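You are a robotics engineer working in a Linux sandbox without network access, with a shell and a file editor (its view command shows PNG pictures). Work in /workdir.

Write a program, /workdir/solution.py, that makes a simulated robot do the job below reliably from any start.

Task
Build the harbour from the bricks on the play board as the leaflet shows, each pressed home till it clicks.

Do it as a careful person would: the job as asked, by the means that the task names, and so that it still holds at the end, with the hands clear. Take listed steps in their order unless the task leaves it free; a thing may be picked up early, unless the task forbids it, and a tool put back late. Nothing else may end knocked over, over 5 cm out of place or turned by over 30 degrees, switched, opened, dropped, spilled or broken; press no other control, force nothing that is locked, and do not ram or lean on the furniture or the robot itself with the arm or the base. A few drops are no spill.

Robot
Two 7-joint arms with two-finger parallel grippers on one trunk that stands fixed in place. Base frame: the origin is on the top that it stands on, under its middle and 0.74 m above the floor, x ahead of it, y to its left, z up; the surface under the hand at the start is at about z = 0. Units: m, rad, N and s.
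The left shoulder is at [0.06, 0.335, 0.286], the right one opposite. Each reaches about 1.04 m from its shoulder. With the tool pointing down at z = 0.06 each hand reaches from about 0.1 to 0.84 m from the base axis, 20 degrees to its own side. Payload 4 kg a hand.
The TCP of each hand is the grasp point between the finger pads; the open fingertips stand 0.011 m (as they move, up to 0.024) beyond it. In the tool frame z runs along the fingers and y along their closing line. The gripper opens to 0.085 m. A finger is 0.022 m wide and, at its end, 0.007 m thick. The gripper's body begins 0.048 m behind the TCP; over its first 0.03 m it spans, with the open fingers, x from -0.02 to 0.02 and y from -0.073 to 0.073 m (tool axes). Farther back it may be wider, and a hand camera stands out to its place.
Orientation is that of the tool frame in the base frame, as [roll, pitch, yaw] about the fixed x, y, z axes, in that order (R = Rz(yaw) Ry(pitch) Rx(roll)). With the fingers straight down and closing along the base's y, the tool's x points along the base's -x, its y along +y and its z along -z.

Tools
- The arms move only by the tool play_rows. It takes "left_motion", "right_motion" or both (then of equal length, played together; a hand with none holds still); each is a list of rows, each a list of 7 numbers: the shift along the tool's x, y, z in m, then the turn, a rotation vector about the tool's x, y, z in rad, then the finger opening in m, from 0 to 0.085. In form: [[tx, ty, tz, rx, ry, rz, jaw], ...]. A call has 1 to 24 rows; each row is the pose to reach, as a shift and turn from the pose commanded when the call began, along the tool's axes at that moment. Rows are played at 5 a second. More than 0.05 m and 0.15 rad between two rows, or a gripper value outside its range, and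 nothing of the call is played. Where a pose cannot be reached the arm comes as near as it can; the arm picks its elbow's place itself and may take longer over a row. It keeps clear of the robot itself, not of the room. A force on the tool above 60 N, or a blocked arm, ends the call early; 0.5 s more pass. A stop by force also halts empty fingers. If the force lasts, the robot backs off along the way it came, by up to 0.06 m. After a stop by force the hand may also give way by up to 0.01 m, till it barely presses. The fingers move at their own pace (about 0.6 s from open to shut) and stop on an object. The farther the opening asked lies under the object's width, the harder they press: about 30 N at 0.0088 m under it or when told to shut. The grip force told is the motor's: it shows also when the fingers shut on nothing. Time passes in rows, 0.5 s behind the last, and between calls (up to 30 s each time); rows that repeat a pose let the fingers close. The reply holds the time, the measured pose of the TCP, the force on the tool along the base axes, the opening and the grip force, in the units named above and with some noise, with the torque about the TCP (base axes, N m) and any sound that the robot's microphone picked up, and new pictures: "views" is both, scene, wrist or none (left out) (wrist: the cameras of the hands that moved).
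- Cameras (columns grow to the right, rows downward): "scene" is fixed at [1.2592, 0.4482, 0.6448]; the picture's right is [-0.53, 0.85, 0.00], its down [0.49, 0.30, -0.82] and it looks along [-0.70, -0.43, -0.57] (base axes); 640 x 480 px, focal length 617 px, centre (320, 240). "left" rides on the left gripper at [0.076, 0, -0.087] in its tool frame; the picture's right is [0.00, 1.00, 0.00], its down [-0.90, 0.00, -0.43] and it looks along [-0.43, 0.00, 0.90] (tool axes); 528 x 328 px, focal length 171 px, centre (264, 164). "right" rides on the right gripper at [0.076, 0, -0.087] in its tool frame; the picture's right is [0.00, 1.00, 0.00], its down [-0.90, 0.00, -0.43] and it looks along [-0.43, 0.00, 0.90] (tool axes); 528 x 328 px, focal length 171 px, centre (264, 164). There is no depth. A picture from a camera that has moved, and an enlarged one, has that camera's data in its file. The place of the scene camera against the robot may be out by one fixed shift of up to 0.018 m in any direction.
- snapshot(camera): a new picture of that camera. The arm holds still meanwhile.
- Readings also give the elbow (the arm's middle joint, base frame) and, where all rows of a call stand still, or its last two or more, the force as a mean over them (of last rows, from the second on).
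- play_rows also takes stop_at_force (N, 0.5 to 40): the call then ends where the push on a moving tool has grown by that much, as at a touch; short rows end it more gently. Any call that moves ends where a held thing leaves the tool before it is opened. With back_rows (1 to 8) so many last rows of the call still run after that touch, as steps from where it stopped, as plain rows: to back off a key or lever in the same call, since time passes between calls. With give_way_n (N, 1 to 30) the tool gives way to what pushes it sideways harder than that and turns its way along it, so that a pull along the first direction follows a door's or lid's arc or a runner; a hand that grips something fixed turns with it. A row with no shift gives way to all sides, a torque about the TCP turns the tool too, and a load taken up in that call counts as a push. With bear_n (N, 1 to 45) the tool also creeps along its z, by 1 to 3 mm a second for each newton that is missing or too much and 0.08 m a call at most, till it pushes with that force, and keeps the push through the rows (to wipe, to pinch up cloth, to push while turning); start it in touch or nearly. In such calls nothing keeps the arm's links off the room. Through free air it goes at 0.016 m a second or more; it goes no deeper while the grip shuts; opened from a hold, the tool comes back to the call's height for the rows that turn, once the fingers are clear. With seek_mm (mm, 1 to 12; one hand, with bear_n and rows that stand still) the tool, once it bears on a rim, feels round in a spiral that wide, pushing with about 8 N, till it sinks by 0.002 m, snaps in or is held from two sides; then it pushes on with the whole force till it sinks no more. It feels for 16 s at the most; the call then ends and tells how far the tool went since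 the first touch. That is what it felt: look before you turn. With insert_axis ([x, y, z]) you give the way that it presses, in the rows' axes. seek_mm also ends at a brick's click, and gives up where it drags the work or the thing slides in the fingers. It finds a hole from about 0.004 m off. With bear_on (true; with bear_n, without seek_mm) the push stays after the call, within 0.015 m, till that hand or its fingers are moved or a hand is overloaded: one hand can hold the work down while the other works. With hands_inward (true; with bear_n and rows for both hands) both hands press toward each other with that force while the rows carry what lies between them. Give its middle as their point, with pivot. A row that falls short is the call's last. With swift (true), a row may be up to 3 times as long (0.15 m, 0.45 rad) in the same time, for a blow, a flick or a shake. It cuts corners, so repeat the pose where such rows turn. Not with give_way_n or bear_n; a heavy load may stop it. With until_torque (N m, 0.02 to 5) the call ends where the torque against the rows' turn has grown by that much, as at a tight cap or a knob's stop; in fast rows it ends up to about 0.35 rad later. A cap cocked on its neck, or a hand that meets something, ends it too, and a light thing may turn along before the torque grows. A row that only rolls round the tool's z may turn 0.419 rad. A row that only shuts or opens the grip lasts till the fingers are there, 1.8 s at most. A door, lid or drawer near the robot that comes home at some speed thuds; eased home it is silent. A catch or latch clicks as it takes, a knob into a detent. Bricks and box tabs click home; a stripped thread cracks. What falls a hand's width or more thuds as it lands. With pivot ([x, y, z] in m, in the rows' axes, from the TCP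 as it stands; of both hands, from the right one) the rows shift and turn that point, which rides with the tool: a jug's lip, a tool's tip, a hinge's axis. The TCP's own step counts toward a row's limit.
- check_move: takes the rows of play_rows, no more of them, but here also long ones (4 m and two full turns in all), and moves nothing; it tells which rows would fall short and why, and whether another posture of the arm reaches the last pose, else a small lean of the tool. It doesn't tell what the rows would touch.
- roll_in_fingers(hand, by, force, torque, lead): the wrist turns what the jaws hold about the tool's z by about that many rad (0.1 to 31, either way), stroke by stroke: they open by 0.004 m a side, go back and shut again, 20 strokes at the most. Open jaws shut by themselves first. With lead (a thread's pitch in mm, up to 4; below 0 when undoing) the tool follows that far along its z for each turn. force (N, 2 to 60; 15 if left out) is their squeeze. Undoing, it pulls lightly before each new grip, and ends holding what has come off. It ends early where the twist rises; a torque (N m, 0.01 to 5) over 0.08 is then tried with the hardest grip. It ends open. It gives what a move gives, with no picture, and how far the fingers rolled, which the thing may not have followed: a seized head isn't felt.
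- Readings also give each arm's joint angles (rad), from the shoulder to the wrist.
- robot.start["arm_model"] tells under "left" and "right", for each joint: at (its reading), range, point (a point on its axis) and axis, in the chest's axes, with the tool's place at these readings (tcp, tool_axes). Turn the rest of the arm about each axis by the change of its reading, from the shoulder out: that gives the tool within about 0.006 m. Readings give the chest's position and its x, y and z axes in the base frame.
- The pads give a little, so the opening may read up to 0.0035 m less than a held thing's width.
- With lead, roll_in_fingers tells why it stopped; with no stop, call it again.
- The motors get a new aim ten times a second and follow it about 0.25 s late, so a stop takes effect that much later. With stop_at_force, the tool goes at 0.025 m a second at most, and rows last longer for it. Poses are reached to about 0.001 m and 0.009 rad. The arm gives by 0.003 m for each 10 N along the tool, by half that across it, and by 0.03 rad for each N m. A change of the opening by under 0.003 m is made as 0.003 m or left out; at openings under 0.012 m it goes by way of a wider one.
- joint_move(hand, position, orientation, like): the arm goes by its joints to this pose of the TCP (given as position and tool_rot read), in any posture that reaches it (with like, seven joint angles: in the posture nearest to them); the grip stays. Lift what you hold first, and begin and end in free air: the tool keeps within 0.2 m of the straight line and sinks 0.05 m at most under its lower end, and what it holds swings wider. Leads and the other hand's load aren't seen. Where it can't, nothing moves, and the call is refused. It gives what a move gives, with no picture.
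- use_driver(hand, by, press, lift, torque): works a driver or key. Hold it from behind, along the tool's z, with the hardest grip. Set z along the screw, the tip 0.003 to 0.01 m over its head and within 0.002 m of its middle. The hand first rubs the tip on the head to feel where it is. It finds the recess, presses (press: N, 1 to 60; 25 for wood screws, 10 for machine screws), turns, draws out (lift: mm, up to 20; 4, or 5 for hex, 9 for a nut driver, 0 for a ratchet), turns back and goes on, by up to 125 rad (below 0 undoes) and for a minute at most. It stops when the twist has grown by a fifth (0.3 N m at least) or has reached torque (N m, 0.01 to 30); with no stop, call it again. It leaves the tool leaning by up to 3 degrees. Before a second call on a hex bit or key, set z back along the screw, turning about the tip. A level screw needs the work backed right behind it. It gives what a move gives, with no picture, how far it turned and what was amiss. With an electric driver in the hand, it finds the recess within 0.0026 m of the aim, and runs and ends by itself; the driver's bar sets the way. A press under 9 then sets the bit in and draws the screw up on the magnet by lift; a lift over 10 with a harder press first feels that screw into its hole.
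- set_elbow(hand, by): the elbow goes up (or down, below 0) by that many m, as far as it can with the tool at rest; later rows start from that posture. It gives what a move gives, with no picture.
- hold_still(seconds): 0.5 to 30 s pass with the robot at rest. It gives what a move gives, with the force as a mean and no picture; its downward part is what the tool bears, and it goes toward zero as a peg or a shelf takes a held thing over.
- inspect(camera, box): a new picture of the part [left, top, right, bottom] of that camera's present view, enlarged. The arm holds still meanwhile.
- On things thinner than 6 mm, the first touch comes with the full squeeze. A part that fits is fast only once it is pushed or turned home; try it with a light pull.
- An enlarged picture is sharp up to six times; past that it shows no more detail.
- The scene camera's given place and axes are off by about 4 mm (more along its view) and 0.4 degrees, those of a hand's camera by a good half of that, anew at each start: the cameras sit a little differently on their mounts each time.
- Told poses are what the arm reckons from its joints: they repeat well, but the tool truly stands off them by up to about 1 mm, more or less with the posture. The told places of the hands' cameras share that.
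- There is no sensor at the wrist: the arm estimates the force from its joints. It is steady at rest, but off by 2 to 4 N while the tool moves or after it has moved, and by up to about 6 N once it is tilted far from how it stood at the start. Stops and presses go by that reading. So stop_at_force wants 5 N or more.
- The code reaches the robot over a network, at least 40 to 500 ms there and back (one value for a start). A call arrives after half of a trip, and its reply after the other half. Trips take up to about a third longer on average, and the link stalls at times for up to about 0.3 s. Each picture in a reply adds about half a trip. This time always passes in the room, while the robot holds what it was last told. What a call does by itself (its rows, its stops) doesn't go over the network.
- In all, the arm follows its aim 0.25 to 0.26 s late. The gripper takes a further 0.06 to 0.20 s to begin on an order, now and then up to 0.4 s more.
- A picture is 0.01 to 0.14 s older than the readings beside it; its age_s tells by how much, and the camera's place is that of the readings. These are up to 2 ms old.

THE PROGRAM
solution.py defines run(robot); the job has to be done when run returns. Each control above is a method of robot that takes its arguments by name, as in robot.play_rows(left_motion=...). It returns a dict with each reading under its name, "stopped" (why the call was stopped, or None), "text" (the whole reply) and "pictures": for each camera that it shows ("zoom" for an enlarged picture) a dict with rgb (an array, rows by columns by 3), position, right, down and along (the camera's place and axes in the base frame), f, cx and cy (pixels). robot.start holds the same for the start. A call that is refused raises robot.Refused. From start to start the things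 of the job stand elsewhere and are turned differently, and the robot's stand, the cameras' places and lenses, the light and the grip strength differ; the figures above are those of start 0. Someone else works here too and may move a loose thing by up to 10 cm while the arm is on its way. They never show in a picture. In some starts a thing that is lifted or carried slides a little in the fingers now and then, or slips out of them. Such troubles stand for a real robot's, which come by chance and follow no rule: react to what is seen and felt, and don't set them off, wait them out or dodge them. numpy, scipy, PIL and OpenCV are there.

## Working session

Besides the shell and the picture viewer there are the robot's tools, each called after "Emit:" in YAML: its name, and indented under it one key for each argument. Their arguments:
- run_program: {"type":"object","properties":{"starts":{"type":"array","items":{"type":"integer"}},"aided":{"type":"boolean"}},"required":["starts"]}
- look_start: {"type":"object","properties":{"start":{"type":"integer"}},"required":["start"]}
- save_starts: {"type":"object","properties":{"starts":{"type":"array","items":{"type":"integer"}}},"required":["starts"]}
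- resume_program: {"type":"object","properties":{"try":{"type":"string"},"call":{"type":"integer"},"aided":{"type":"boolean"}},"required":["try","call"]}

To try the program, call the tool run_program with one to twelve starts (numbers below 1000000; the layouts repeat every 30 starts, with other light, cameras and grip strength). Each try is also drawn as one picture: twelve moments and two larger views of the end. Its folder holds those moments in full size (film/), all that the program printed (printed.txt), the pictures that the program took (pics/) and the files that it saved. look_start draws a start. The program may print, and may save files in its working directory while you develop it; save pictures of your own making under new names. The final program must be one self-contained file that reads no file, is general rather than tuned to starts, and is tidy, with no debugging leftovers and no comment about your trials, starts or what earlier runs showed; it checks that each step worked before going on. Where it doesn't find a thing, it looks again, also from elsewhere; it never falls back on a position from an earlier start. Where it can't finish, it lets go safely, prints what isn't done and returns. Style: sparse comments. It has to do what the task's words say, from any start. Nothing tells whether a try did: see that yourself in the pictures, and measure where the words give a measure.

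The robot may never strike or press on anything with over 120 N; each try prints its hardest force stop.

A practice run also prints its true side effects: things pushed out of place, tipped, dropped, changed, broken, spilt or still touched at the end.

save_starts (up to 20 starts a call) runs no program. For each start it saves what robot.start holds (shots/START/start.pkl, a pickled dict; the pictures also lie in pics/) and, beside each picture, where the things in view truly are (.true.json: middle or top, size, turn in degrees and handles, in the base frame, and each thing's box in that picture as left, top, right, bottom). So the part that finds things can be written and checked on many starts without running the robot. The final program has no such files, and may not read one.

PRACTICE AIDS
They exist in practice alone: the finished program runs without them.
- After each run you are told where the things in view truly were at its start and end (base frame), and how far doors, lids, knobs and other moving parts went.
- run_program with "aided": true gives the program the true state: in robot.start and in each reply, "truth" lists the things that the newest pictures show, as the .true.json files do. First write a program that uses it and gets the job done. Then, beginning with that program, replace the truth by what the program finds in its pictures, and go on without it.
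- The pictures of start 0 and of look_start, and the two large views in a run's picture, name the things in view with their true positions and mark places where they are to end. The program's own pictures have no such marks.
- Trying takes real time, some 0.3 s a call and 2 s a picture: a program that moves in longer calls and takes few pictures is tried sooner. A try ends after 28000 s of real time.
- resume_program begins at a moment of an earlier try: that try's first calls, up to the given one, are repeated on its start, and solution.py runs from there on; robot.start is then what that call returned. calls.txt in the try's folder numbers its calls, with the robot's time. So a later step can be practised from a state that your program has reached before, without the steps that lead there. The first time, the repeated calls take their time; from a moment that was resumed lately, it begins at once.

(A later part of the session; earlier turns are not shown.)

```bash
cd /workdir && ls && wc -l src/*.py && cat src/f_job.py
```

```text
dev
pics
runs
shots
solution.py
src
start0
v
   339 src/a_geom.py
   266 src/b_vision.py
   329 src/c_find.py
   225 src/d_arm.py
   305 src/e_plan.py
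   651 src/f_job.py
  2115 total


# ---------------------------------------------------------------- keeping track of the workplace

class Impasse(Exception):
    """The job cannot be finished."""


@lru_cache(None)
def harbour(built):
    """The plate with these bricks on it."""
    return assembly([('base', np.eye(4))] + [(seat.shape, seat.pose) for seat in built])


class Workplace:
    """What is known of the board, the plate and the bricks, and how the hands get about among them."""

    def __init__(self, robot):
        self.link = Link(robot)
        self.hands = [Hand(self.link, name) for name in ('left', 'right')]
        self.board = self.plate = self.held = self.last_seen = None
        self.seats, self.built, self.loose, self.letdowns = seats(), [], [], []
        self.surveyed = self.plate_known = False
        self.afield = 0.0

    def standing(self):
        return [seat.moved(self.plate) for seat in self.built]

    def base(self):
        return [] if self.plate is None else [hull_of('base').moved(self.plate)]

    def fixtures(self, hand):
        """The surroundings, both shoulders, and the parked hand with all that lies behind it."""
        parked = next(h for h in self.hands if h is not hand).rest[:3, 3]
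        away = frame(turn(np.arctan2(*(parked - self.board.point(0, 0))[1::-1]) * Z), parked)
        return surroundings(self.board) + [column(h.shoulder, 0.06, 0, 0.34) for h in self.hands] + [
            Solid(apply(away, box((-0.1, 1), (-1, 1), (-0.15, 1))))]

    def spaces(self, without=()):
        things = self.base() + [brick.hull for brick in self.standing() + self.loose if brick not in without]
        return {hand: Space(self.board, things, self.fixtures(hand)) for hand in self.hands}

    def park(self, hand):
        if apart(hand.pose, hand.rest) > 0.02:
            self.travel(hand, hand.rest)
        if hand.wound_up:
            hand.unwind()

    def bring(self, hand, goal, opening=None):
        """Takes a hand to a pose in free air, after parking the other."""
        for other in self.hands:
            if other is not hand or hand.wound_up and not self.held:
                self.park(other)
        self.travel(hand, goal, opening)

    def travel(self, hand, goal, opening=None):
        load = self.held.load if self.held and self.held.hand is hand else None
        hand.jaw = hand.jaw if opening is None else opening
        body, idle = hand_body(max(hand.opening, hand.jaw), load), hand.force
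        for _ in range(2):
            arrived = hand.play(route(hand, goal, self.spaces()[hand], body, load is not None))
            if not arrived or np.linalg.norm(hand.force) > max(14, np.linalg.norm(idle)):
                self.plate_known &= load is not None and not self.held.secure
                raise Mishap(f'the {hand.name} hand was stopped on its way')
            if apart(hand.pose, goal) < 4 * MM:
                return
            note('short', hand.name, (hand.pose - goal)[:3, 3] / MM, round(apart(hand.pose, goal) / MM), hand.joints, np.array(hand.posture(goal)))  #D
        if apart(hand.pose, goal) > 12 * MM:
            hand.barred.append(goal)
            hand.unwind()
            raise Mishap(f'the {hand.name} hand fell short')

    def look(self, hand, point=None, radius=None):
        view = hand.picture(point, radius)
        view.hide(hand.fingers())
        if self.held and self.held.hand is hand:
            view.hide([self.held.load.moved(hand.pose)], 2 * MM / view.pixel_size(hand.pose[:3, 3]))
        bare = self.board.mask(view)
        for solid in self.base() + [brick.hull for brick in self.standing() + self.loose]:
            if view.pixel_size(solid.corners).min() > 0:
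                bare &= 1 - view.mask_of(solid.corners, 2)
        hand.gain = view.balance(bare, hand.gain)
        return view

    def blockers(self, brick):
        return [b.body for b in self.standing() + self.loose if 5 * MM < np.linalg.norm(b.centre - brick.centre) < 0.12]

    def study(self, view):
        """Confirms or forgets the loose bricks that a sharp picture shows whole, and adds new ones."""
        doubtful = []
        for brick in list(self.loose):
            if view.pixel_size(brick.centre) > 0.8 * MM or not view.shows(brick.hull.corners).all():
                continue
            blockers = self.blockers(brick)
            fit = settle(view, brick.shape, brick.pose, self.board, blockers)
            if fit.share < 0.6:
                continue
            colour, filled = colour_of(view, brick.shape, fit.pose, blockers)
            brick.pose, brick.support = fit.pose, fit.support * (colour == brick.colour and filled > 0.5)
            if brick.support < 0.66:
                self.loose.remove(brick)
                doubtful += [brick] if brick.support > 0.45 else []
                note('doubt', brick, brick.centre, round(fit.support, 2), colour, round(filled, 2))  #D
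        supports = self.base() + [brick.hull for brick in self.standing()]
        found = new_bricks(view, self.board, self.standing() + self.loose, supports, self.afield)
        # The leaflet's pictures look like bricks.
        found = [b for b in found if all(solid.distance(b.centre) > 0 for solid in surroundings(self.board))]
        for brick in doubtful:
            rivals = [b for b in found if b.hull.distance(brick.centre) < 0 or brick.hull.distance(b.centre) < 0]
            if all(b.support < brick.support + (0.03 if str(b) == str(brick) else -0.02) for b in rivals):
                found = [b for b in found if b not in rivals] + [brick]
        self.loose += found
        note('found', [f'{b} {b.centre.round(3)} t{tilt(b.pose) / DEG:.0f} s{b.support:.2f}' for b in found]) if found else 0  #D

    def scan(self, hand, point, radius):
        """Takes an overview and enlarges every spot in it that is not accounted for."""
        overview, seen = self.look(hand, point, radius), []
        for brick in list(self.loose):
            if overview.shows(brick.hull.corners).all():
                colour, filled = colour_of(overview, brick.shape, brick.pose, self.blockers(brick))
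                if colour and filled < 0.25:
                    self.loose.remove(brick)
                    note('gone', brick, brick.centre)  #D
        while len(seen) < 16:
            spots = [overview.at_height(middle(blob), 20 * MM)
                     for _, blob, _ in blobs(overview, self.board, self.standing() + self.loose, self.afield)]
            spots = [p for p in spots if np.linalg.norm(p - point) < 1.6 * radius
                     and all(np.linalg.norm(p - q) > 0.025 for q in seen)]
            if not spots:
                break
            seen.append(min(spots, key=lambda p: np.linalg.norm(p - point)))
            self.study(self.look(hand, seen[-1], 0.07))

    def overlook(self, point, height, turned=0.0):
        """Brings the nearer hand above a point, or the one that holds a brick."""
        hand = self.held.hand if self.held else min(self.hands, key=lambda h: np.linalg.norm(h.shoulder - point))
        yaw = np.arctan2(*(point - hand.shoulder)[1::-1]) + turned
        goal = hand.within_reach(frame(pointing_down(yaw), (*point[:2], height)), 0.695)
        self.bring(hand, goal, None if self.held else WIDE_OPEN)
        return hand

    def track_plate(self, hand, view, point):
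        """Corrects the plate's pose from a close picture; False if the picture does not bear it out."""
        blockers = [brick.body for brick in self.loose if np.linalg.norm(brick.centre - point) < 0.15]
        fit = fit_plate(view, harbour(tuple(self.built)), self.plate, np.array([*point[:2], BOARD_TOP + THIN]), blockers)
        note('plate', round(fit.support, 2), round(fit.length, 2), (inverse(self.plate) @ fit.pose)[:3, 3] / MM)  #D
        self.plate_known = fit.support > 0.48
        if self.plate_known:
            self.plate = fit.pose
        if fit.support > 0.75:
            hand.trim(fit.pose[2, 3] - BOARD_TOP)
        return self.plate_known

    def plate_in_place(self, hand):
        """Whether the hand's wide view shows the plate's edges where they were; its studs alone look alike."""
        wide = self.look(hand)
        wide.hide([brick.hull for brick in self.standing() + self.loose if wide.pixel_size(brick.centre) > 0], 3)
        mismatch = plate_mismatch(wide, self.plate)
        note('mismatch', round(mismatch * 1e4, 1)) if mismatch > 0.5e-4 else 0  #D
        self.plate_known = mismatch < 1.2e-4
        return self.plate_known

    def review_plate(self):
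        """Looks at the plate from above, for its pose and for bricks that lie on it."""
        for turned in (0, 1.2, -1.2):
            hand = self.overlook(self.plate[:3, 3], 0.24, turned)
            rough = plate_by_colour(self.look(hand), self.plate[:3, 3], heading(self.plate))
            if rough is None:
                continue
            blockers = [brick.body for brick in self.loose if np.linalg.norm(brick.centre - rough[:3, 3]) < 0.17]
            fit = locate_plate(self.look(hand, rough[:3, 3], 0.12), harbour(tuple(self.built)), (self.plate, rough), blockers)
            note('review', round(fit.support, 2), (inverse(self.plate) @ fit.pose)[:3, 3] / MM, (inverse(fit.pose) @ rough)[:3, 3] / MM)  #D
            if fit.support > 0.5:
                self.plate, self.plate_known = fit.pose, True
                self.scan(hand, self.plate[:3, 3], 0.12)
                return
            self.plate = self.plate if self.built else rough
        raise Mishap('the base plate is not clearly seen')

    def find_board(self):
        for attempt in range(3):
            for name in ('scene', 'left', 'right'):
                self.board = board_in_scene(View.of(self.link.call('snapshot', camera=name)['pictures'][name]))
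                if self.board:
                    return
            for hand in self.hands:
                hand.glide(shifted(hand.rest, (0.1 * attempt, 0, 0.03)), 0.04, stop_at_force=15)
        raise Mishap('the play board is not in sight')

    def choose_rests(self):
        """Lets each hand wait as far out to its side as the board's ends allow."""
        for hand in self.hands:
            for T in map(hand.drawn_in, np.arange(0, 80, 15) * DEG):
                if abs((inverse(self.board.pose) @ T)[1, 3]) < self.board.half[1] - 0.03:
                    hand.rest = T

    def survey(self):
        """Looks over the whole board from above each half of it."""
        self.find_board()
        self.choose_rests()
        sides, centre = (0.21, -0.21), self.board.point(0, 0)
        views = [self.look(self.overlook(self.board.point(-0.01, side), 0.36)) for side in sides]
        self.board = board_in_views(views, self.board)
        plates = [T for T in (plate_by_colour(view, centre, 0) for view in views) if T is not None]
        if not plates:
            raise Mishap('the base plate is not in sight')
        self.plate, self.last_seen = plates[-1], centre
        for side in sides[::-1]:
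            self.scan(self.overlook(self.board.point(-0.01, side), 0.36), self.board.point(0, side), 0.2)
        self.surveyed = True

    def candidates(self, seat):
        """The loose bricks for a seat, but for those that have twice been gone for in vain."""
        return [brick for brick in self.loose if str(brick) == str(seat)
                and sum(np.linalg.norm(brick.centre - spot) < 0.02 for spot in self.letdowns) < 2]

    def search(self, seat):
        """Looks for a brick from one place after another, beginning where one was last seen."""
        places = [self.board.point(0, y) for y in np.linspace(-0.33, 0.33, 5)]
        places.sort(key=lambda p: np.linalg.norm(p - self.last_seen))
        for height, turned, afield in ((0.24, 0, 0), (0.2, 1.4, 0), (0.2, -1.4, 0.09), (0.36, 0, 0.2)):
            for point in [self.last_seen] + places:
                hand, self.afield = self.overlook(point, height, turned), afield
                self.scan(hand, point, 0.15 + afield)
                if self.candidates(seat):
                    return
        if not self.letdowns:
            raise Impasse(f'no {seat} is in sight')
        self.letdowns = []


# ---------------------------------------------------------------- building

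POISE = 6.5 * MM


class Builder(Workplace):

    def __init__(self, robot):
        super().__init__(robot)
        self.site = None

    def to_do(self):
        return [seat for seat in self.seats if seat not in self.built]

    def effort(self, plate, limit=np.inf):
        """How hard the harbour is to build with the plate in this pose."""
        bricks, total = [seat.moved(plate) for seat in self.built + self.to_do()], 0
        if min(self.board.inset(brick.body.corners).min() for brick in bricks[len(self.built):]) < -4 * MM:
            return np.inf
        for k in reversed(range(len(self.built), len(bricks))):
            things, costs = [hull_of('base').moved(plate)] + [brick.hull for brick in bricks[:k]], []
            for hand in self.hands:
                space = Space(self.board, things, self.fixtures(hand))
                costs.append(min(seating(hand, bricks[k], hold, 2 * PITCH, space)[0] for hold in square_holds(bricks[k].shape)))
            total += min(costs) + min(max(costs), 5) / 2 + (np.inf if min(costs) > 4.5 else 0)
            if total >= limit:
                return np.inf
        return total

    def choose_site(self):
        """Which way round to build, and the least shift of the plate that brings every seat within reach."""
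        ways = [self.plate] + [self.plate @ frame(turn(np.pi * Z))] * (not self.built)
        inward = unit((self.board.point(-0.1, 0) - self.plate[:3, 3]) * (1, 1, 0))
        best, limit = None, np.inf
        for length in np.arange(0, 0.16, 0.015):
            for angle in (0, 0.4, -0.4, 0.8, -0.8) if length else (0,):
                shift = length * turn(angle * Z) @ inward
                for way in ways:
                    swept = hull_of('base').moved(shifted(way, shift))
                    toll = 300 * length + 8 * (length > 0) + 4 * sum(
                        swept.distance(brick.body.corners * (1, 1, 0) + 12 * MM * Z).min() < 5 * MM for brick in self.loose)
                    cost = toll + self.effort(shifted(way, shift), limit - toll) if toll < limit else np.inf
                    if cost < limit:
                        best, limit = (way, shift), cost
        if best is None:
            raise Mishap('there is no place for the plate within reach')
        note('site', best[1], round(limit, 1))  #D
        return best

    def prepare_plate(self):
        self.plate, shift = self.choose_site()
        if shift.any():
            self.drag_plate(shift + 6 * MM * unit(shift))
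        else:
            self.site = self.plate
< truncated lines 304-368 >
...)  #D
        if not grasp.secure:
            raise Mishap(f'the fingers did not close on the {brick}')
        if not hand.glide(hand.within_reach(shifted(backed(hand.pose, 0.015), 0.02 * Z)), 0.012):
            raise Mishap(f'the {brick} was not lifted')
        self.check_hold(self.look(hand, apply(hand.pose @ inverse(grasp.hold), brick.model.centre), 0.045))
        self.letdowns.pop()
        return True

    def check_hold(self, view):
        grasp = self.held
        hand = grasp.hand
        if not grasp.secure:
            raise Mishap(f'the {grasp.brick} has slipped out')
        fit = fit_held(view, grasp.brick.shape, hand.pose, grasp.hold, hand.fingers())
        change = grasp.hold @ inverse(hand.pose) @ fit.pose  #D
        note('held', round(fit.support, 2), change[:3, 3] / MM, rotvec(change) / DEG)  #D
        if fit.support < 0.45:
            self.set_down()
            raise Mishap(f'the {grasp.brick} is not seen in the fingers')
        grasp.hold = inverse(fit.pose) @ hand.pose

    def let_go(self, extra):
        hand = self.held.hand
        hand.set_jaw(min(hand.opening + extra, WIDE_OPEN))
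        self.held = None

    def set_down(self, seat=None, keep_off=()):
        """Puts the held brick on a free part of the board."""
        grasp = self.held
        hand, brick = grasp.hand, grasp.brick
        for _ in range(3):
            rest = plan_rest(grasp, seat, self.spaces(), self.board, keep_off)
            if rest is None:
                raise Mishap(f'there is no room to put the {brick} down')
            T, brick.pose = rest
            self.travel(hand, hand.within_reach(shifted(T, 0.05 * Z)))
            view = self.look(hand, brick.centre, 0.07)
            self.study(view)
            if self.spaces()[hand].gaps(hand_body(grasp.width, grasp.load), T)[0][0] > 3 * MM:
                break
        hand.glide(shifted(T, 8 * MM * Z), 0.01)
        hand.glide(shifted(T, -0.5 * MM * Z), 2 * MM, stop_at_force=6)
        note('set down', brick, brick.centre, hand.force)  #D
        self.let_go(10 * MM)
        self.loose.append(brick)
        hand.glide(hand.within_reach(backed(hand.pose, 0.045)), 0.012)

    def clear_away(self, brick, keep_off):
        grasp = plan_grasp(brick, None, self.spaces([brick]))
        if grasp and self.take(grasp):
            self.set_down(None, keep_off)
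        return grasp is not None

    def sight_seat(self, seat):
        """Measures the held brick and the harbour in one picture; gives the tool's pose with the brick home."""
        point = apply(self.plate, seat.centre)
        view = self.look(self.held.hand, point + 12 * MM * Z, 0.055)
        self.check_hold(view)
        return self.tool_at(seat) if self.track_plate(self.held.hand, view, point) else None

    def tool_at(self, seat):
        grasp = self.held
        ways = [self.plate @ seat.pose @ frame(turn(quarters * np.pi / 2 * Z)) @ grasp.hold
                for quarters in range(0, 4, SHAPES[seat.shape][3])]
        return min(ways, key=lambda T: np.linalg.norm(rotvec(inverse(T) @ grasp.hand.pose)))

    def aside(self, seat):
        """A small shift away from the neighbours in the same course."""
        beside = [unit((seat.centre - other.centre) * (1, 0, 0)) for other in self.built
                  if abs(other.pose[2, 3] - seat.pose[2, 3]) < MM and other.body.distance(seat.body.corners).min() < 2 * MM]
        return self.plate[:3, :3] @ sum(beside, np.zeros(3)) * 2.5 * MM

    def place(self, seat):
        """One try to bring the held brick onto its seat; False if this hold does not allow that."""
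        grasp = self.held
        hand = grasp.hand
        T = seating(hand, seat.moved(self.plate), grasp.hold, grasp.width, self.spaces()[hand])[1]
        if T is None or self.in_the_way(seat):
            return False
        self.travel(hand, shifted(T, HOVER * Z))
        goal = self.sight_seat(seat) if self.plate_in_place(hand) else None
        if goal is not None and apart(goal, T) < 8 * MM:
            self.insert(seat, goal)
        return True

    def insert(self, seat, goal):
        hand = self.held.hand
        above, low = (shifted(goal, self.aside(seat) + height * Z) for height in (HOVER - 6 * MM, 9 * MM))
        arrived = hand.play(line(hand.pose, above, 0.004) + line(above, low, 0.004) + [low], stop_at_force=9)
        for attempt, nudge in enumerate(((0, 0), (0, 0), (0.7, 0), (-0.7, 0), (0, 0.7), (0, -0.7)) * arrived):
            goal = self.sight_seat(seat)
            if goal is None or apart(goal, hand.pose) > 14 * MM:
                break
            goal = shifted(goal, goal[:3, :2] @ nudge * MM)
            poised = shifted(goal, POISE * Z)
            for _ in range(3):
                hand.glide(poised)
                note('poised', (hand.pose - poised)[:3, 3] / MM, rotvec(inverse(poised) @ hand.pose) / DEG)  #D
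                if np.linalg.norm((hand.pose - poised)[:2, 3]) < 0.6 * MM:
                    break
            if hand.press(goal, 38, attempt % 3 == 2) or self.started(seat, goal):
                self.let_go(7 * MM)
                hand.glide(hand.within_reach(shifted(hand.pose, 0.048 * Z)), 0.012)
                self.finish(hand, seat)
                return
            hand.glide(shifted(goal, 9 * MM * Z), 3 * MM)
        self.plate_known = False
        raise Mishap(f'the {seat} does not go onto its seat')

    def started(self, seat, goal):
        """Whether the held brick, though it has not clicked, sits on its studs and only needs a harder push."""
        hand = self.held.hand
        goal = self.sight_seat(seat) if (hand.pose - goal)[2, 3] < 4.3 * MM else None
        note('no click', None if goal is None else (hand.pose - goal)[:3, 3] / MM)  #D
        if goal is None:
            return False
        off = (hand.pose - goal)[:3, 3]
        return off[2] < 2.5 * MM or off[2] < 4 * MM and np.linalg.norm(off[:2]) < 0.9 * MM

    def finish(self, hand, seat):
        """Makes sure that a brick which was let go is on its seat and home."""
        self.last_seen = apply(self.plate, seat.centre)
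        for tamped in range(4):
            proud = self.standing_proud(hand, seat)
            if proud is None:
                hand = self.overlook(self.last_seen, seat.centre[2] + 0.16)
                proud = self.standing_proud(hand, seat)
            if proud is None:
                break
            if proud < 2.2 * MM and self.link.snapped > len(self.built) or proud < 1.2 * MM and tamped > 1:
                self.built.append(seat)
                return
            hand = self.tamp(seat)
        self.plate_known = False
        raise Mishap(f'the {seat} is not home on its seat')

    def make_fast(self):
        """After a brick was heard to pop loose, presses the topmost ones home again."""
        for seat in self.built[::-1]:
            covered = any(other.body.distance(seat.model.moved(seat.pose).studs + 2 * MM * Z).min() < 0 for other in self.built)
            if self.link.snapped < len(self.built) and not covered:
                self.last_seen = apply(self.plate, seat.centre)
                if self.standing_proud(self.overlook(self.last_seen, seat.centre[2] + 0.16), seat) is not None:
                    self.tamp(seat)
                elif self.plate_known:
                    self.built.remove(seat)
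                else:
                    return
        self.link.snapped = len(self.built)

    def standing_proud(self, hand, seat):
        """How far a brick stands above its seat, or None if it is not there."""
        point = apply(self.plate, seat.centre)
        view = self.look(hand, point, 0.06)
        crop = view.crop(point, seat.model.radius + 12 * MM, 0.3 * MM)
        view.hide([seat.moved(self.plate).hull], 3 * MM / view.pixel_size(point))
        if not self.track_plate(hand, view, point):
            return None
        brick = seat.moved(self.plate)
        prior = spread([0.5 * MM, 0.5 * MM, 3 * MM], [0.03, 0.03, 0.01], brick.pose)
        fit = max((refine([crop], brick.model, shifted(brick.pose, lift * Z), prior, (4, 3, 2, 2, 1.5, 1.5), self.blockers(brick))
                   for lift in (0, 3 * MM)), key=lambda fit: fit.support)
        off = apply(inverse(brick.pose) @ fit.pose, brick.model.centre) - brick.model.centre
        note('seated', round(fit.support, 2), off / MM, rotvec(inverse(brick.pose) @ fit.pose) / DEG)  #D
        right = colour_of(crop, seat.shape, fit.pose, self.blockers(brick))[0] == seat.colour
        return off[2] if right and fit.support > 0.4 and np.linalg.norm(off[:2]) < 2 * MM else None

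    def tamp(self, seat):
        """Presses on a brick's studs with the shut fingertips; gives the hand that did it."""
        brick, opening, spaces = seat.moved(self.plate), 9 * MM, self.spaces()
        top = apply(brick.pose, brick.model.studs.mean(0) + (STUD_HEIGHT + fingertip(opening)) * Z)
        ways = [(hand, frame(pointing_down(heading(brick.pose) + k * np.pi / 2), top))
                for hand in self.hands for k in ((0, 2) if seat.shape == 'slope' else range(4))]
        costs = [hand.strain(T) + spaces[hand].crowding(hand_body(opening), shifted(T, 8 * MM * Z))
                 + abs(hand.spin_to(T)) / 3 + 5 * np.linalg.norm((hand.pose - T)[:3, 3]) for hand, T in ways]
        if min(costs) == np.inf:
            raise Mishap(f'the {seat} is out of reach')
        hand, T = ways[np.argmin(costs)]
        self.bring(hand, hand.within_reach(shifted(T, 0.03 * Z)), opening)
        hand.glide(shifted(T, 8 * MM * Z), 4 * MM, stop_at_force=9)
        note('tamp', seat)  #D
        hand.press(T, 52, True)
        hand.glide(shifted(hand.pose, 0.02 * Z), 0.01)
        hand.jaw = 0.045
        hand.glide(hand.within_reach(shifted(hand.pose, 0.02 * Z)), 0.01)
        return hand

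    def in_the_way(self, seat):
        """The loose bricks that lie on the plate or where the fingers have to go at this seat."""
        brick, base = seat.moved(self.plate), self.base()[0]
        room = Solid(apply(brick.pose, box((-0.016, 0.016), (-0.038, 0.038), (0, 0.1))))
        return [b for b in self.loose if room.distance(b.hull.corners).min() < 0
                or base.distance(b.centre * (1, 1, 0) + 12 * MM * Z) < 0]

    def fetch(self, seat):
        """Takes up a brick for the seat, or does what has to be done first."""
        target, bricks = seat.moved(self.plate), self.candidates(seat)
        for brick in bricks:
            if np.linalg.norm(brick.centre - target.centre) < 5 * MM and tilt(brick.pose) < 8 * DEG and abs(
                    wrap(4 / SHAPES[seat.shape][3] * (heading(brick.pose) - heading(target.pose)))) < 12 * DEG:
                self.loose.remove(brick)
                self.letdowns.append(brick.centre)
                return self.finish(self.overlook(target.centre, target.centre[2] + 0.16), seat)
        if not bricks:
            return self.search(seat)
        bricks = [brick for brick in self.in_the_way(seat) if brick in bricks] or bricks
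        for brick in self.in_the_way(seat):
            if brick not in bricks and self.clear_away(brick, [target.hull]):
                return None
        best, limit = None, np.inf
        for brick in sorted(bricks, key=lambda b: -b.support):
            doubt = 40 * max(0, 0.62 - brick.support)
            grasp = plan_grasp(brick, target, self.spaces([brick]), limit - doubt)
            if grasp:
                best, limit = grasp, grasp.cost + doubt
        if best:
            note('plan', best.hand.name, best.brick, best.brick.centre, f'cost {best.cost:.1f} lean {lean(best.tool) / DEG:.0f} hold {lean(best.hold) / DEG:.0f}', best.hold[:3, 3] / MM)  #D
            return self.take(best)
        brick = max(bricks, key=lambda b: b.support)
        others = sorted(self.loose, key=lambda b: np.linalg.norm(b.centre - brick.centre))[1:4]
        if not any(self.clear_away(other, [brick.hull]) for other in others if np.linalg.norm(other.centre - brick.centre) < 0.08):
            self.loose.remove(brick)
            self.letdowns.append(brick.centre)
            self.last_seen = brick.centre
            raise Mishap(f'the {brick} cannot be gripped')

    def advance(self):
        """Does the next thing that the job needs."""
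        if not self.surveyed:
            self.survey()
        elif not self.plate_known:
            self.review_plate()
        elif self.held:
            seat = self.to_do()[0]
            if str(self.held.brick) != str(seat):
                self.set_down()
            elif not self.place(seat):
                self.set_down(seat.moved(self.plate))
        elif self.link.snapped < len(self.built):
            self.make_fast()
        elif self.site is None or apart(self.plate, self.site) > 0.015:
            self.prepare_plate()
        else:
            self.fetch(self.to_do()[0])

    def recover(self):
        """Lifts the hands, and notes a brick that has been lost."""
        if self.held:
            hand = self.held.hand
            hand.set_jaw(0.0)
            if not self.held.secure:
                self.last_seen = hand.pose[:3, 3]
                self.let_go(0.045 if hand.opening < 0.01 else 12 * MM)
        for hand in self.hands:
            if hand.pose[2, 3] < 0.2:
                hand.glide(hand.within_reach(shifted(hand.pose, 0.05 * Z)), 0.012)
            if abs(hand.joints[2]) > 1.4 and not self.held:
                hand.unwind()

    def build(self):
        for hand in self.hands:
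            if not hand.calibrate():
                hand.glide(shifted(hand.pose, 0.04 * Z))
                hand.calibrate()
        tries = most = 0
        while self.to_do() or self.link.snapped < len(self.built):
            tries += 1
            if tries > 45:
                raise Impasse('too many tries have failed')
            try:
                self.advance()
            except (Mishap, cv2.error, np.linalg.LinAlgError) as mishap:
                print(f'{mishap}; trying again')
                self.recover()
            if len(self.built) > most:
                tries, most, self.letdowns, self.afield = 0, len(self.built), [], 0.0
                self.link.snapped = min(self.link.snapped, most)
                for hand in self.hands:
                    hand.barred.clear()
                note('=== built', most, self.built[-1], self.link.snapped)  #D

    def withdraw(self):
        """Puts down what is held and takes the hands clear."""
        if self.held:
            with suppress(Mishap):
                self.set_down()
        for hand in self.hands if self.board else ():
            with suppress(Mishap):
                self.travel(hand, hand.rest, WIDE_OPEN)


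def run(robot):
    builder = Builder(robot)
    try:
        builder.build()
    except (Impasse, Mishap) as trouble:
        print(f'Stopped: {trouble}.')
    builder.withdraw()
    missing = ', '.join(map(str, builder.to_do()))
    print(f'Not set: {missing}.' if missing else 'The harbour is built.')
```

```bash
cd /workdir && cat src/d_arm.py dev/drop.py dev/harness.py
```

```text
# ---------------------------------------------------------------- the arms

UPPER_ARM, FOREARM = 0.4208, 0.3143
NEAREST, FARTHEST = 0.265, 0.722
ROW_TURN = 0.14
UPRIGHT = [0.0, -0.1, 0.0, 1.8, 0.0, 1.5, 0.0]


def tool_yaw(T):
    return np.arctan2(T[1, 0] + T[0, 1], T[0, 0] - T[1, 1])


def lean(T):
    return np.pi - tilt(T)


def apart(A, B):
    """How far two poses differ, with a degree counted as a millimetre."""
    error = inverse(A) @ B
    return max(np.linalg.norm(error[:3, 3]), np.linalg.norm(rotvec(error)) / DEG * MM)


def backed(T, by):
    return shifted(T, -by * T[:3, 2])


def line(start, goal, step):
    """Poses from start to goal, no farther apart than a row may be."""
    way, spin = goal[:3, 3] - start[:3, 3], rotvec(inverse(start) @ goal)
    count = max(1, int(np.ceil(max(np.linalg.norm(way) / step, np.linalg.norm(spin) / ROW_TURN))))
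    return [frame(start[:3, :3] @ turn(t * spin), start[:3, 3] + t * way) for t in np.arange(1, count + 1) / count]


class Mishap(Exception):
    """A step did not work out."""


class Link:
    """The robot's controls; counts the bricks that were heard to click home, less those that popped off again."""

    def __init__(self, robot):
        self.robot, self.start, self.snapped = robot, robot.start, 0

    def call(self, control, **arguments):
        try:
            reply = getattr(self.robot, control)(**arguments)
        except self.robot.Refused as refusal:
            raise Mishap(f'{control} was refused ({refusal})') from refusal
        heard = str(reply.get('heard'))
        self.snapped += heard.count('click') - heard.count('pop')
        return reply


class Hand:
    """One arm with its gripper and its camera."""

    def __init__(self, link, name):
        self.link, self.name = link, name
        self.read(link.start)
        arm = link.start['arm_model'][name]
        self.shoulder = np.array([*arm['point'][0][:2], arm['point'][1][2]]) + link.start['chest position']
        self.sense = -np.sign(np.dot(arm['axis'][6], self.pose[:3, 2]))
        self.rest, self.barred = self.drawn_in(0), []
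        self.lens = View.of(link.start['pictures'][name])
        self.mount = inverse(self.pose) @ self.lens.pose
        self.correction, self.gain = np.eye(4), np.ones(3)
        self.jaw = WIDE_OPEN

    def read(self, reply):
        def reading(key):
            return np.array(reply[f'{self.name}_{key}'], float)

        self.pose = frame(Rotation.from_euler('xyz', reading('tool_rot')).as_matrix(), reading('position'))
        self.force, self.opening = reading('contact_force'), float(reading('opening'))
        self.joints = reading('joint angles')

    def drawn_in(self, outward):
        """The tool's pose close to the shoulder, with the arm swung out to its own side by this angle."""
        R = pointing_down(outward * np.sign(self.shoulder[1]))
        return frame(R, self.shoulder * (1, 1, 0) + R @ (0.23, 0, -0.36))

    def wrist(self, T):
        return T[:3, 3] - WRIST * T[:3, 2] - self.shoulder

    def posture(self, T):
        """The wrist's distance from the shoulder, its bend and its twist, with the elbow up."""
        wrist = self.wrist(T)
        along, reach = unit(wrist), np.linalg.norm(wrist)
        span = np.clip(reach, 0.12, 0.734)
        foot = (UPPER_ARM ** 2 - FOREARM ** 2 + span ** 2) / (2 * span)
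        rise = np.sqrt(UPPER_ARM ** 2 - foot ** 2) * unit(Z - along[2] * along)
        forearm = unit((span - foot) * along - rise) @ T[:3, :3]
        return reach, np.arccos(forearm[2]), np.arctan2(forearm[1], forearm[0])

    def strain(self, T):
        """Near zero for an easy pose, infinite for one that the arm cannot take."""
        reach, bend, twist = self.posture(T)
        if not (NEAREST < reach < FARTHEST and 0.25 < bend < 1.95 and abs(twist) < 2.5):
            return np.inf
        if any(np.linalg.norm(self.wrist(T)[:2] - self.wrist(P)[:2]) < 0.04 and T[:3, 0] @ P[:3, 0] > 0.9
               for P in self.barred):
            return np.inf
        return (twist / 2.5) ** 4 + (max(0, reach - 0.68, 0.32 - reach) / 0.035) ** 2 + max(0, 0.5 - bend) * 6

    def within_reach(self, T, farthest=FARTHEST + 0.006):
        wrist = self.wrist(T)
        out = np.linalg.norm(wrist[:2])
        low, high = np.sqrt(np.maximum(np.array([NEAREST, farthest]) ** 2 - wrist[2] ** 2, 0.2 ** 2))
        return shifted(T, (np.clip(out, low, high) - out) * unit(wrist * (1, 1, 0)))

    def spin_to(self, goal):
        """The turn about the vertical that leads to the goal without passing the wrist's stop."""
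        here, there = (np.arctan2(*self.wrist(T)[1::-1]) for T in (self.pose, goal))
        about = self.posture(goal)[2] - self.sense * self.joints[6] + wrap(there - here)
        return about + wrap(tool_yaw(goal) - tool_yaw(self.pose) - about)

    def play(self, poses, **options):
        """Follows the poses; False if the motion was stopped."""
        base = self.pose
        for part in np.array_split(np.array(poses), -(-len(poses) // 21)):
            rows = [[*map(float, T[:3, 3]), *map(float, rotvec(T)), float(self.jaw)] for T in inverse(base) @ part]
            reply = self.link.call('play_rows', **{f'{self.name}_motion': rows}, **options)
            self.read(reply)
            if reply['stopped']:
                note('stopped', self.name, reply['stopped'], self.force)  #D
                return False
            base = part[-1]
        return True

    def glide(self, goal, step=0.02, **options):
        return self.play(line(self.pose, goal, step), **options)

    def set_jaw(self, opening):
        self.jaw = opening
        self.play([self.pose])

    @property
    def wound_up(self):
        return abs(self.joints[2]) > 0.6

    def unwind(self):
        """Goes to the rest pose by the joints, with the elbow upright again."""
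        angles = Rotation.from_matrix(self.rest[:3, :3]).as_euler('xyz')
        if self.pose[2, 3] < 0.3:
            self.glide(self.within_reach(shifted(self.pose, (0.34 - self.pose[2, 3]) * Z)))
        try:
            self.read(self.link.call('joint_move', hand=self.name, position=self.rest[:3, 3].tolist(),
                                     orientation=angles.tolist(), like=UPRIGHT))
        except Mishap:
            self.read(self.link.call('set_elbow', hand=self.name, by=0.3))
        note('unwound', self.name, self.joints, apart(self.pose, self.rest) / MM)  #D

    def press(self, home, most, insist):
        """Bears down towards a pose by steps, until a click or this force.

        After a click a light push stays on, so that the opening fingers do not prise the brick off.
        """
        idle, snapped = self.force, self.link.snapped
        out = unit(self.wrist(home) * (1, 1, 0))

        def sunk(T, by):
            # Under a push from below the arm yields outwards and pitches, which is made up for.
            return frame(turn(1.6 * by * np.cross(Z, out)) @ T[:3, :3], T[:3, 3] - by * (Z + 0.2 * out))

        touch = shifted(home, 3 * MM * Z)
        aim = sunk(touch, 7 * MM)
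        self.play(line(self.pose, touch, 2 * MM) + line(touch, aim, 2 * MM))
        depth = aim[2, 3]
        for _ in range(7):
            force, off = self.force - idle, (self.pose - home)[:3, 3]
            note('press', off / MM, force, rotvec(self.pose @ inverse(home)) @ np.c_[out, np.cross(Z, out)] / DEG, self.link.snapped - snapped)  #D
            perched = off[2] > 4.3 * MM and not insist
            if self.link.snapped > snapped or force[2] > most - 2 or off[2] < -3 * MM or perched:
                break
            give = np.clip((self.pose[2, 3] - depth) / max(force[2], 5), 0.3 * MM, 0.7 * MM)
            by, side = give * min(8, most - force[2]), force * (1, 1, 0)
            ease = 0.15 * MM * max(0, np.linalg.norm(side) - 2.5) * unit(side) - 0.4 * off * (1, 1, 0)
            depth -= by
            self.glide(shifted(sunk(self.pose, by), ease), 3 * MM)
        clicked = self.link.snapped > snapped
        self.glide(sunk(self.pose, min(0, depth - self.pose[2, 3] + 4 * MM * clicked)), 6 * MM)
        return clicked

    def fingers(self):
        return [solid.moved(self.pose) for solid in fingers(round(self.opening / MM)) + [PALM]]

    def picture(self, point=None, radius=None):
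        """The camera's whole view, or an enlarged one that shows a ball round the point."""
        size = self.lens.size
        if point is None:
            left, top, zoom = 0, 0, 1
        else:
            camera = View(self.lens.rgb, self.pose @ self.mount, self.lens.f, self.lens.centre)
            pixels = camera.project(point + radius * circle(8))
            low, high = pixels.min(0), pixels.max(0)
            zoom = np.clip((size / (high - low)).min(), 1, 6)
            left, top = np.clip((low + high - size / zoom) / 2, 0, size - size / zoom).astype(int)
        if zoom < 1.15:
            picture = self.link.call('snapshot', camera=self.name)['pictures'][self.name]
        else:
            width, height = (size / zoom).astype(int)
            corners = [int(v) for v in (left, top, left + width, top + height)]
            picture = self.link.call('inspect', camera=self.name, box=corners)['pictures']['zoom']
        view = View.of(picture)
        return View(view.rgb, self.pose @ self.correction @ self.mount, view.f, view.centre)

    def calibrate(self):
        """Finds how the camera truly sits from where it sees the open pads; False if they are not seen clearly."""
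        view, marks = self.picture(apply(self.pose, (11 * MM, 0, -8 * MM)), 50 * MM), pad_marks()
        matcher = Matcher(view, np.zeros_like(view.usable), 28)
        tries = [matcher.best(marks, shifted(self.pose, depth * view.pose[:3, 2]))[1]
                 for depth in np.arange(-12, 12.1, 0.8) * MM]
        fit = max((refine([view], marks, T, spread(0.01, 0.003), (3, 2, 2, 1.5, 1.5, 1.5), anchor=self.pose)
                   for T in tries), key=lambda f: f.evidence)
        if fit.support > 0.6:
            self.correction = inverse(fit.pose) @ self.pose @ self.correction
        note('calibrated', self.name, round(fit.support, 2), self.correction[:3, 3] / MM, rotvec(self.correction) / MM)  #D
        return fit.support > 0.75

    def trim(self, too_high):
        """Corrects the camera's place along its view, where it shows a known height wrongly."""
        excess = too_high - np.clip(too_high, -MM, MM)
        self.correction = shifted(self.correction, 0.4 * excess * self.mount[:3, 2])

# ---- experiment: let bricks fall on their way
_rng = np.random.default_rng(int(__import__('time').time() * 1000) % 2 ** 31)
_done = set()
_place = Builder.place
def _dropping(self, seat):
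    grasp = self.held; hand = grasp.hand
    T = seating(hand, seat.moved(self.plate), grasp.hold, grasp.width, self.spaces()[hand])[1]
    if seat not in _done and T is not None:
        _done.add(seat)
        if _rng.random() < SHARE:
            goal = shifted(T, HOVER * Z)
            rows = route(hand, goal, self.spaces()[hand], hand_body(hand.opening, grasp.load), True)
            P = rows[min(len(rows) - 1, int(len(rows) * _rng.uniform(0.3, 1.25)))]
            a = _rng.uniform(0, 7)
            Q = shifted(P, _rng.uniform(0.015, 0.05) * Z) @ frame(turn(_rng.uniform(-.45, .8) * Y))
            P = Q if hand.strain(Q) < 3 else shifted(P, _rng.uniform(0, 0.05) * Z)
            self.travel(hand, hand.within_reach(P))
            hand.set_jaw(hand.opening + 0.005); hand.set_jaw(0.0)
            note('DROPPED', seat, hand.pose[:3, 3], hand.opening)
            self.plate_known &= not self.held.secure
            raise Mishap('dropped on purpose')
    return _place(self, seat)
Builder.place = _dropping
SHARE = 0.5


# ---- development harness
import pickle as _pickle, time as _time, traceback as _tb
np.set_printoptions(precision=3, suppress=True, linewidth=200)
_LOG, _CALLS = [], []
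def note(*a):
    clock = next((c[2]['clock'] for c in _CALLS[::-1] if 'clock' in c[2]), 0)
    _LOG.append(f'[{len(_CALLS)} {clock:.0f}] ' + ' '.join(str(x.round(3 if np.abs(x).max() < 1 else 1)) if isinstance(x, np.ndarray) else str(x) for x in a))
_print = print
def print(*a):
    note('!!', *a)
class _Recorder:
    def __init__(s, robot): s._r = robot; s.start = robot.start; s.Refused = robot.Refused
    def __getattr__(s, name):
        def call(**k):
            try: r = getattr(s._r, name)(**k)
            except s.Refused as e:
                _CALLS.append((name, k, {'refused': str(e)})); note('REFUSED', e); raise
            lean = dict(r)
            if r.get('pictures'): lean['pictures'] = {n: {**p, 'rgb': None} for n, p in r['pictures'].items()}
            _CALLS.append((name, k, lean))
            for row in r.get('text', '').splitlines():
                if 'heard' in row and 'click' not in row: note('SOUND', row)
            return r
        return call
_run = run
def run(robot):
    t0 = _time.time()
    try: _run(_Recorder(robot))
    except Exception:
        _LOG.append(_tb.format_exc()); _print(_tb.format_exc()[-700:])
    note('real', round(_time.time() - t0), 'cpu', round(_time.process_time()))
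    _print([l for l in _LOG if '!!' in l][-1][:90] if any('!!' in l for l in _LOG) else '', _LOG[-1])
    open('log.txt', 'w').write('\n'.join(_LOG) + '\n')
    _pickle.dump((robot.start, _CALLS), open('calls.pkl', 'wb'))
```

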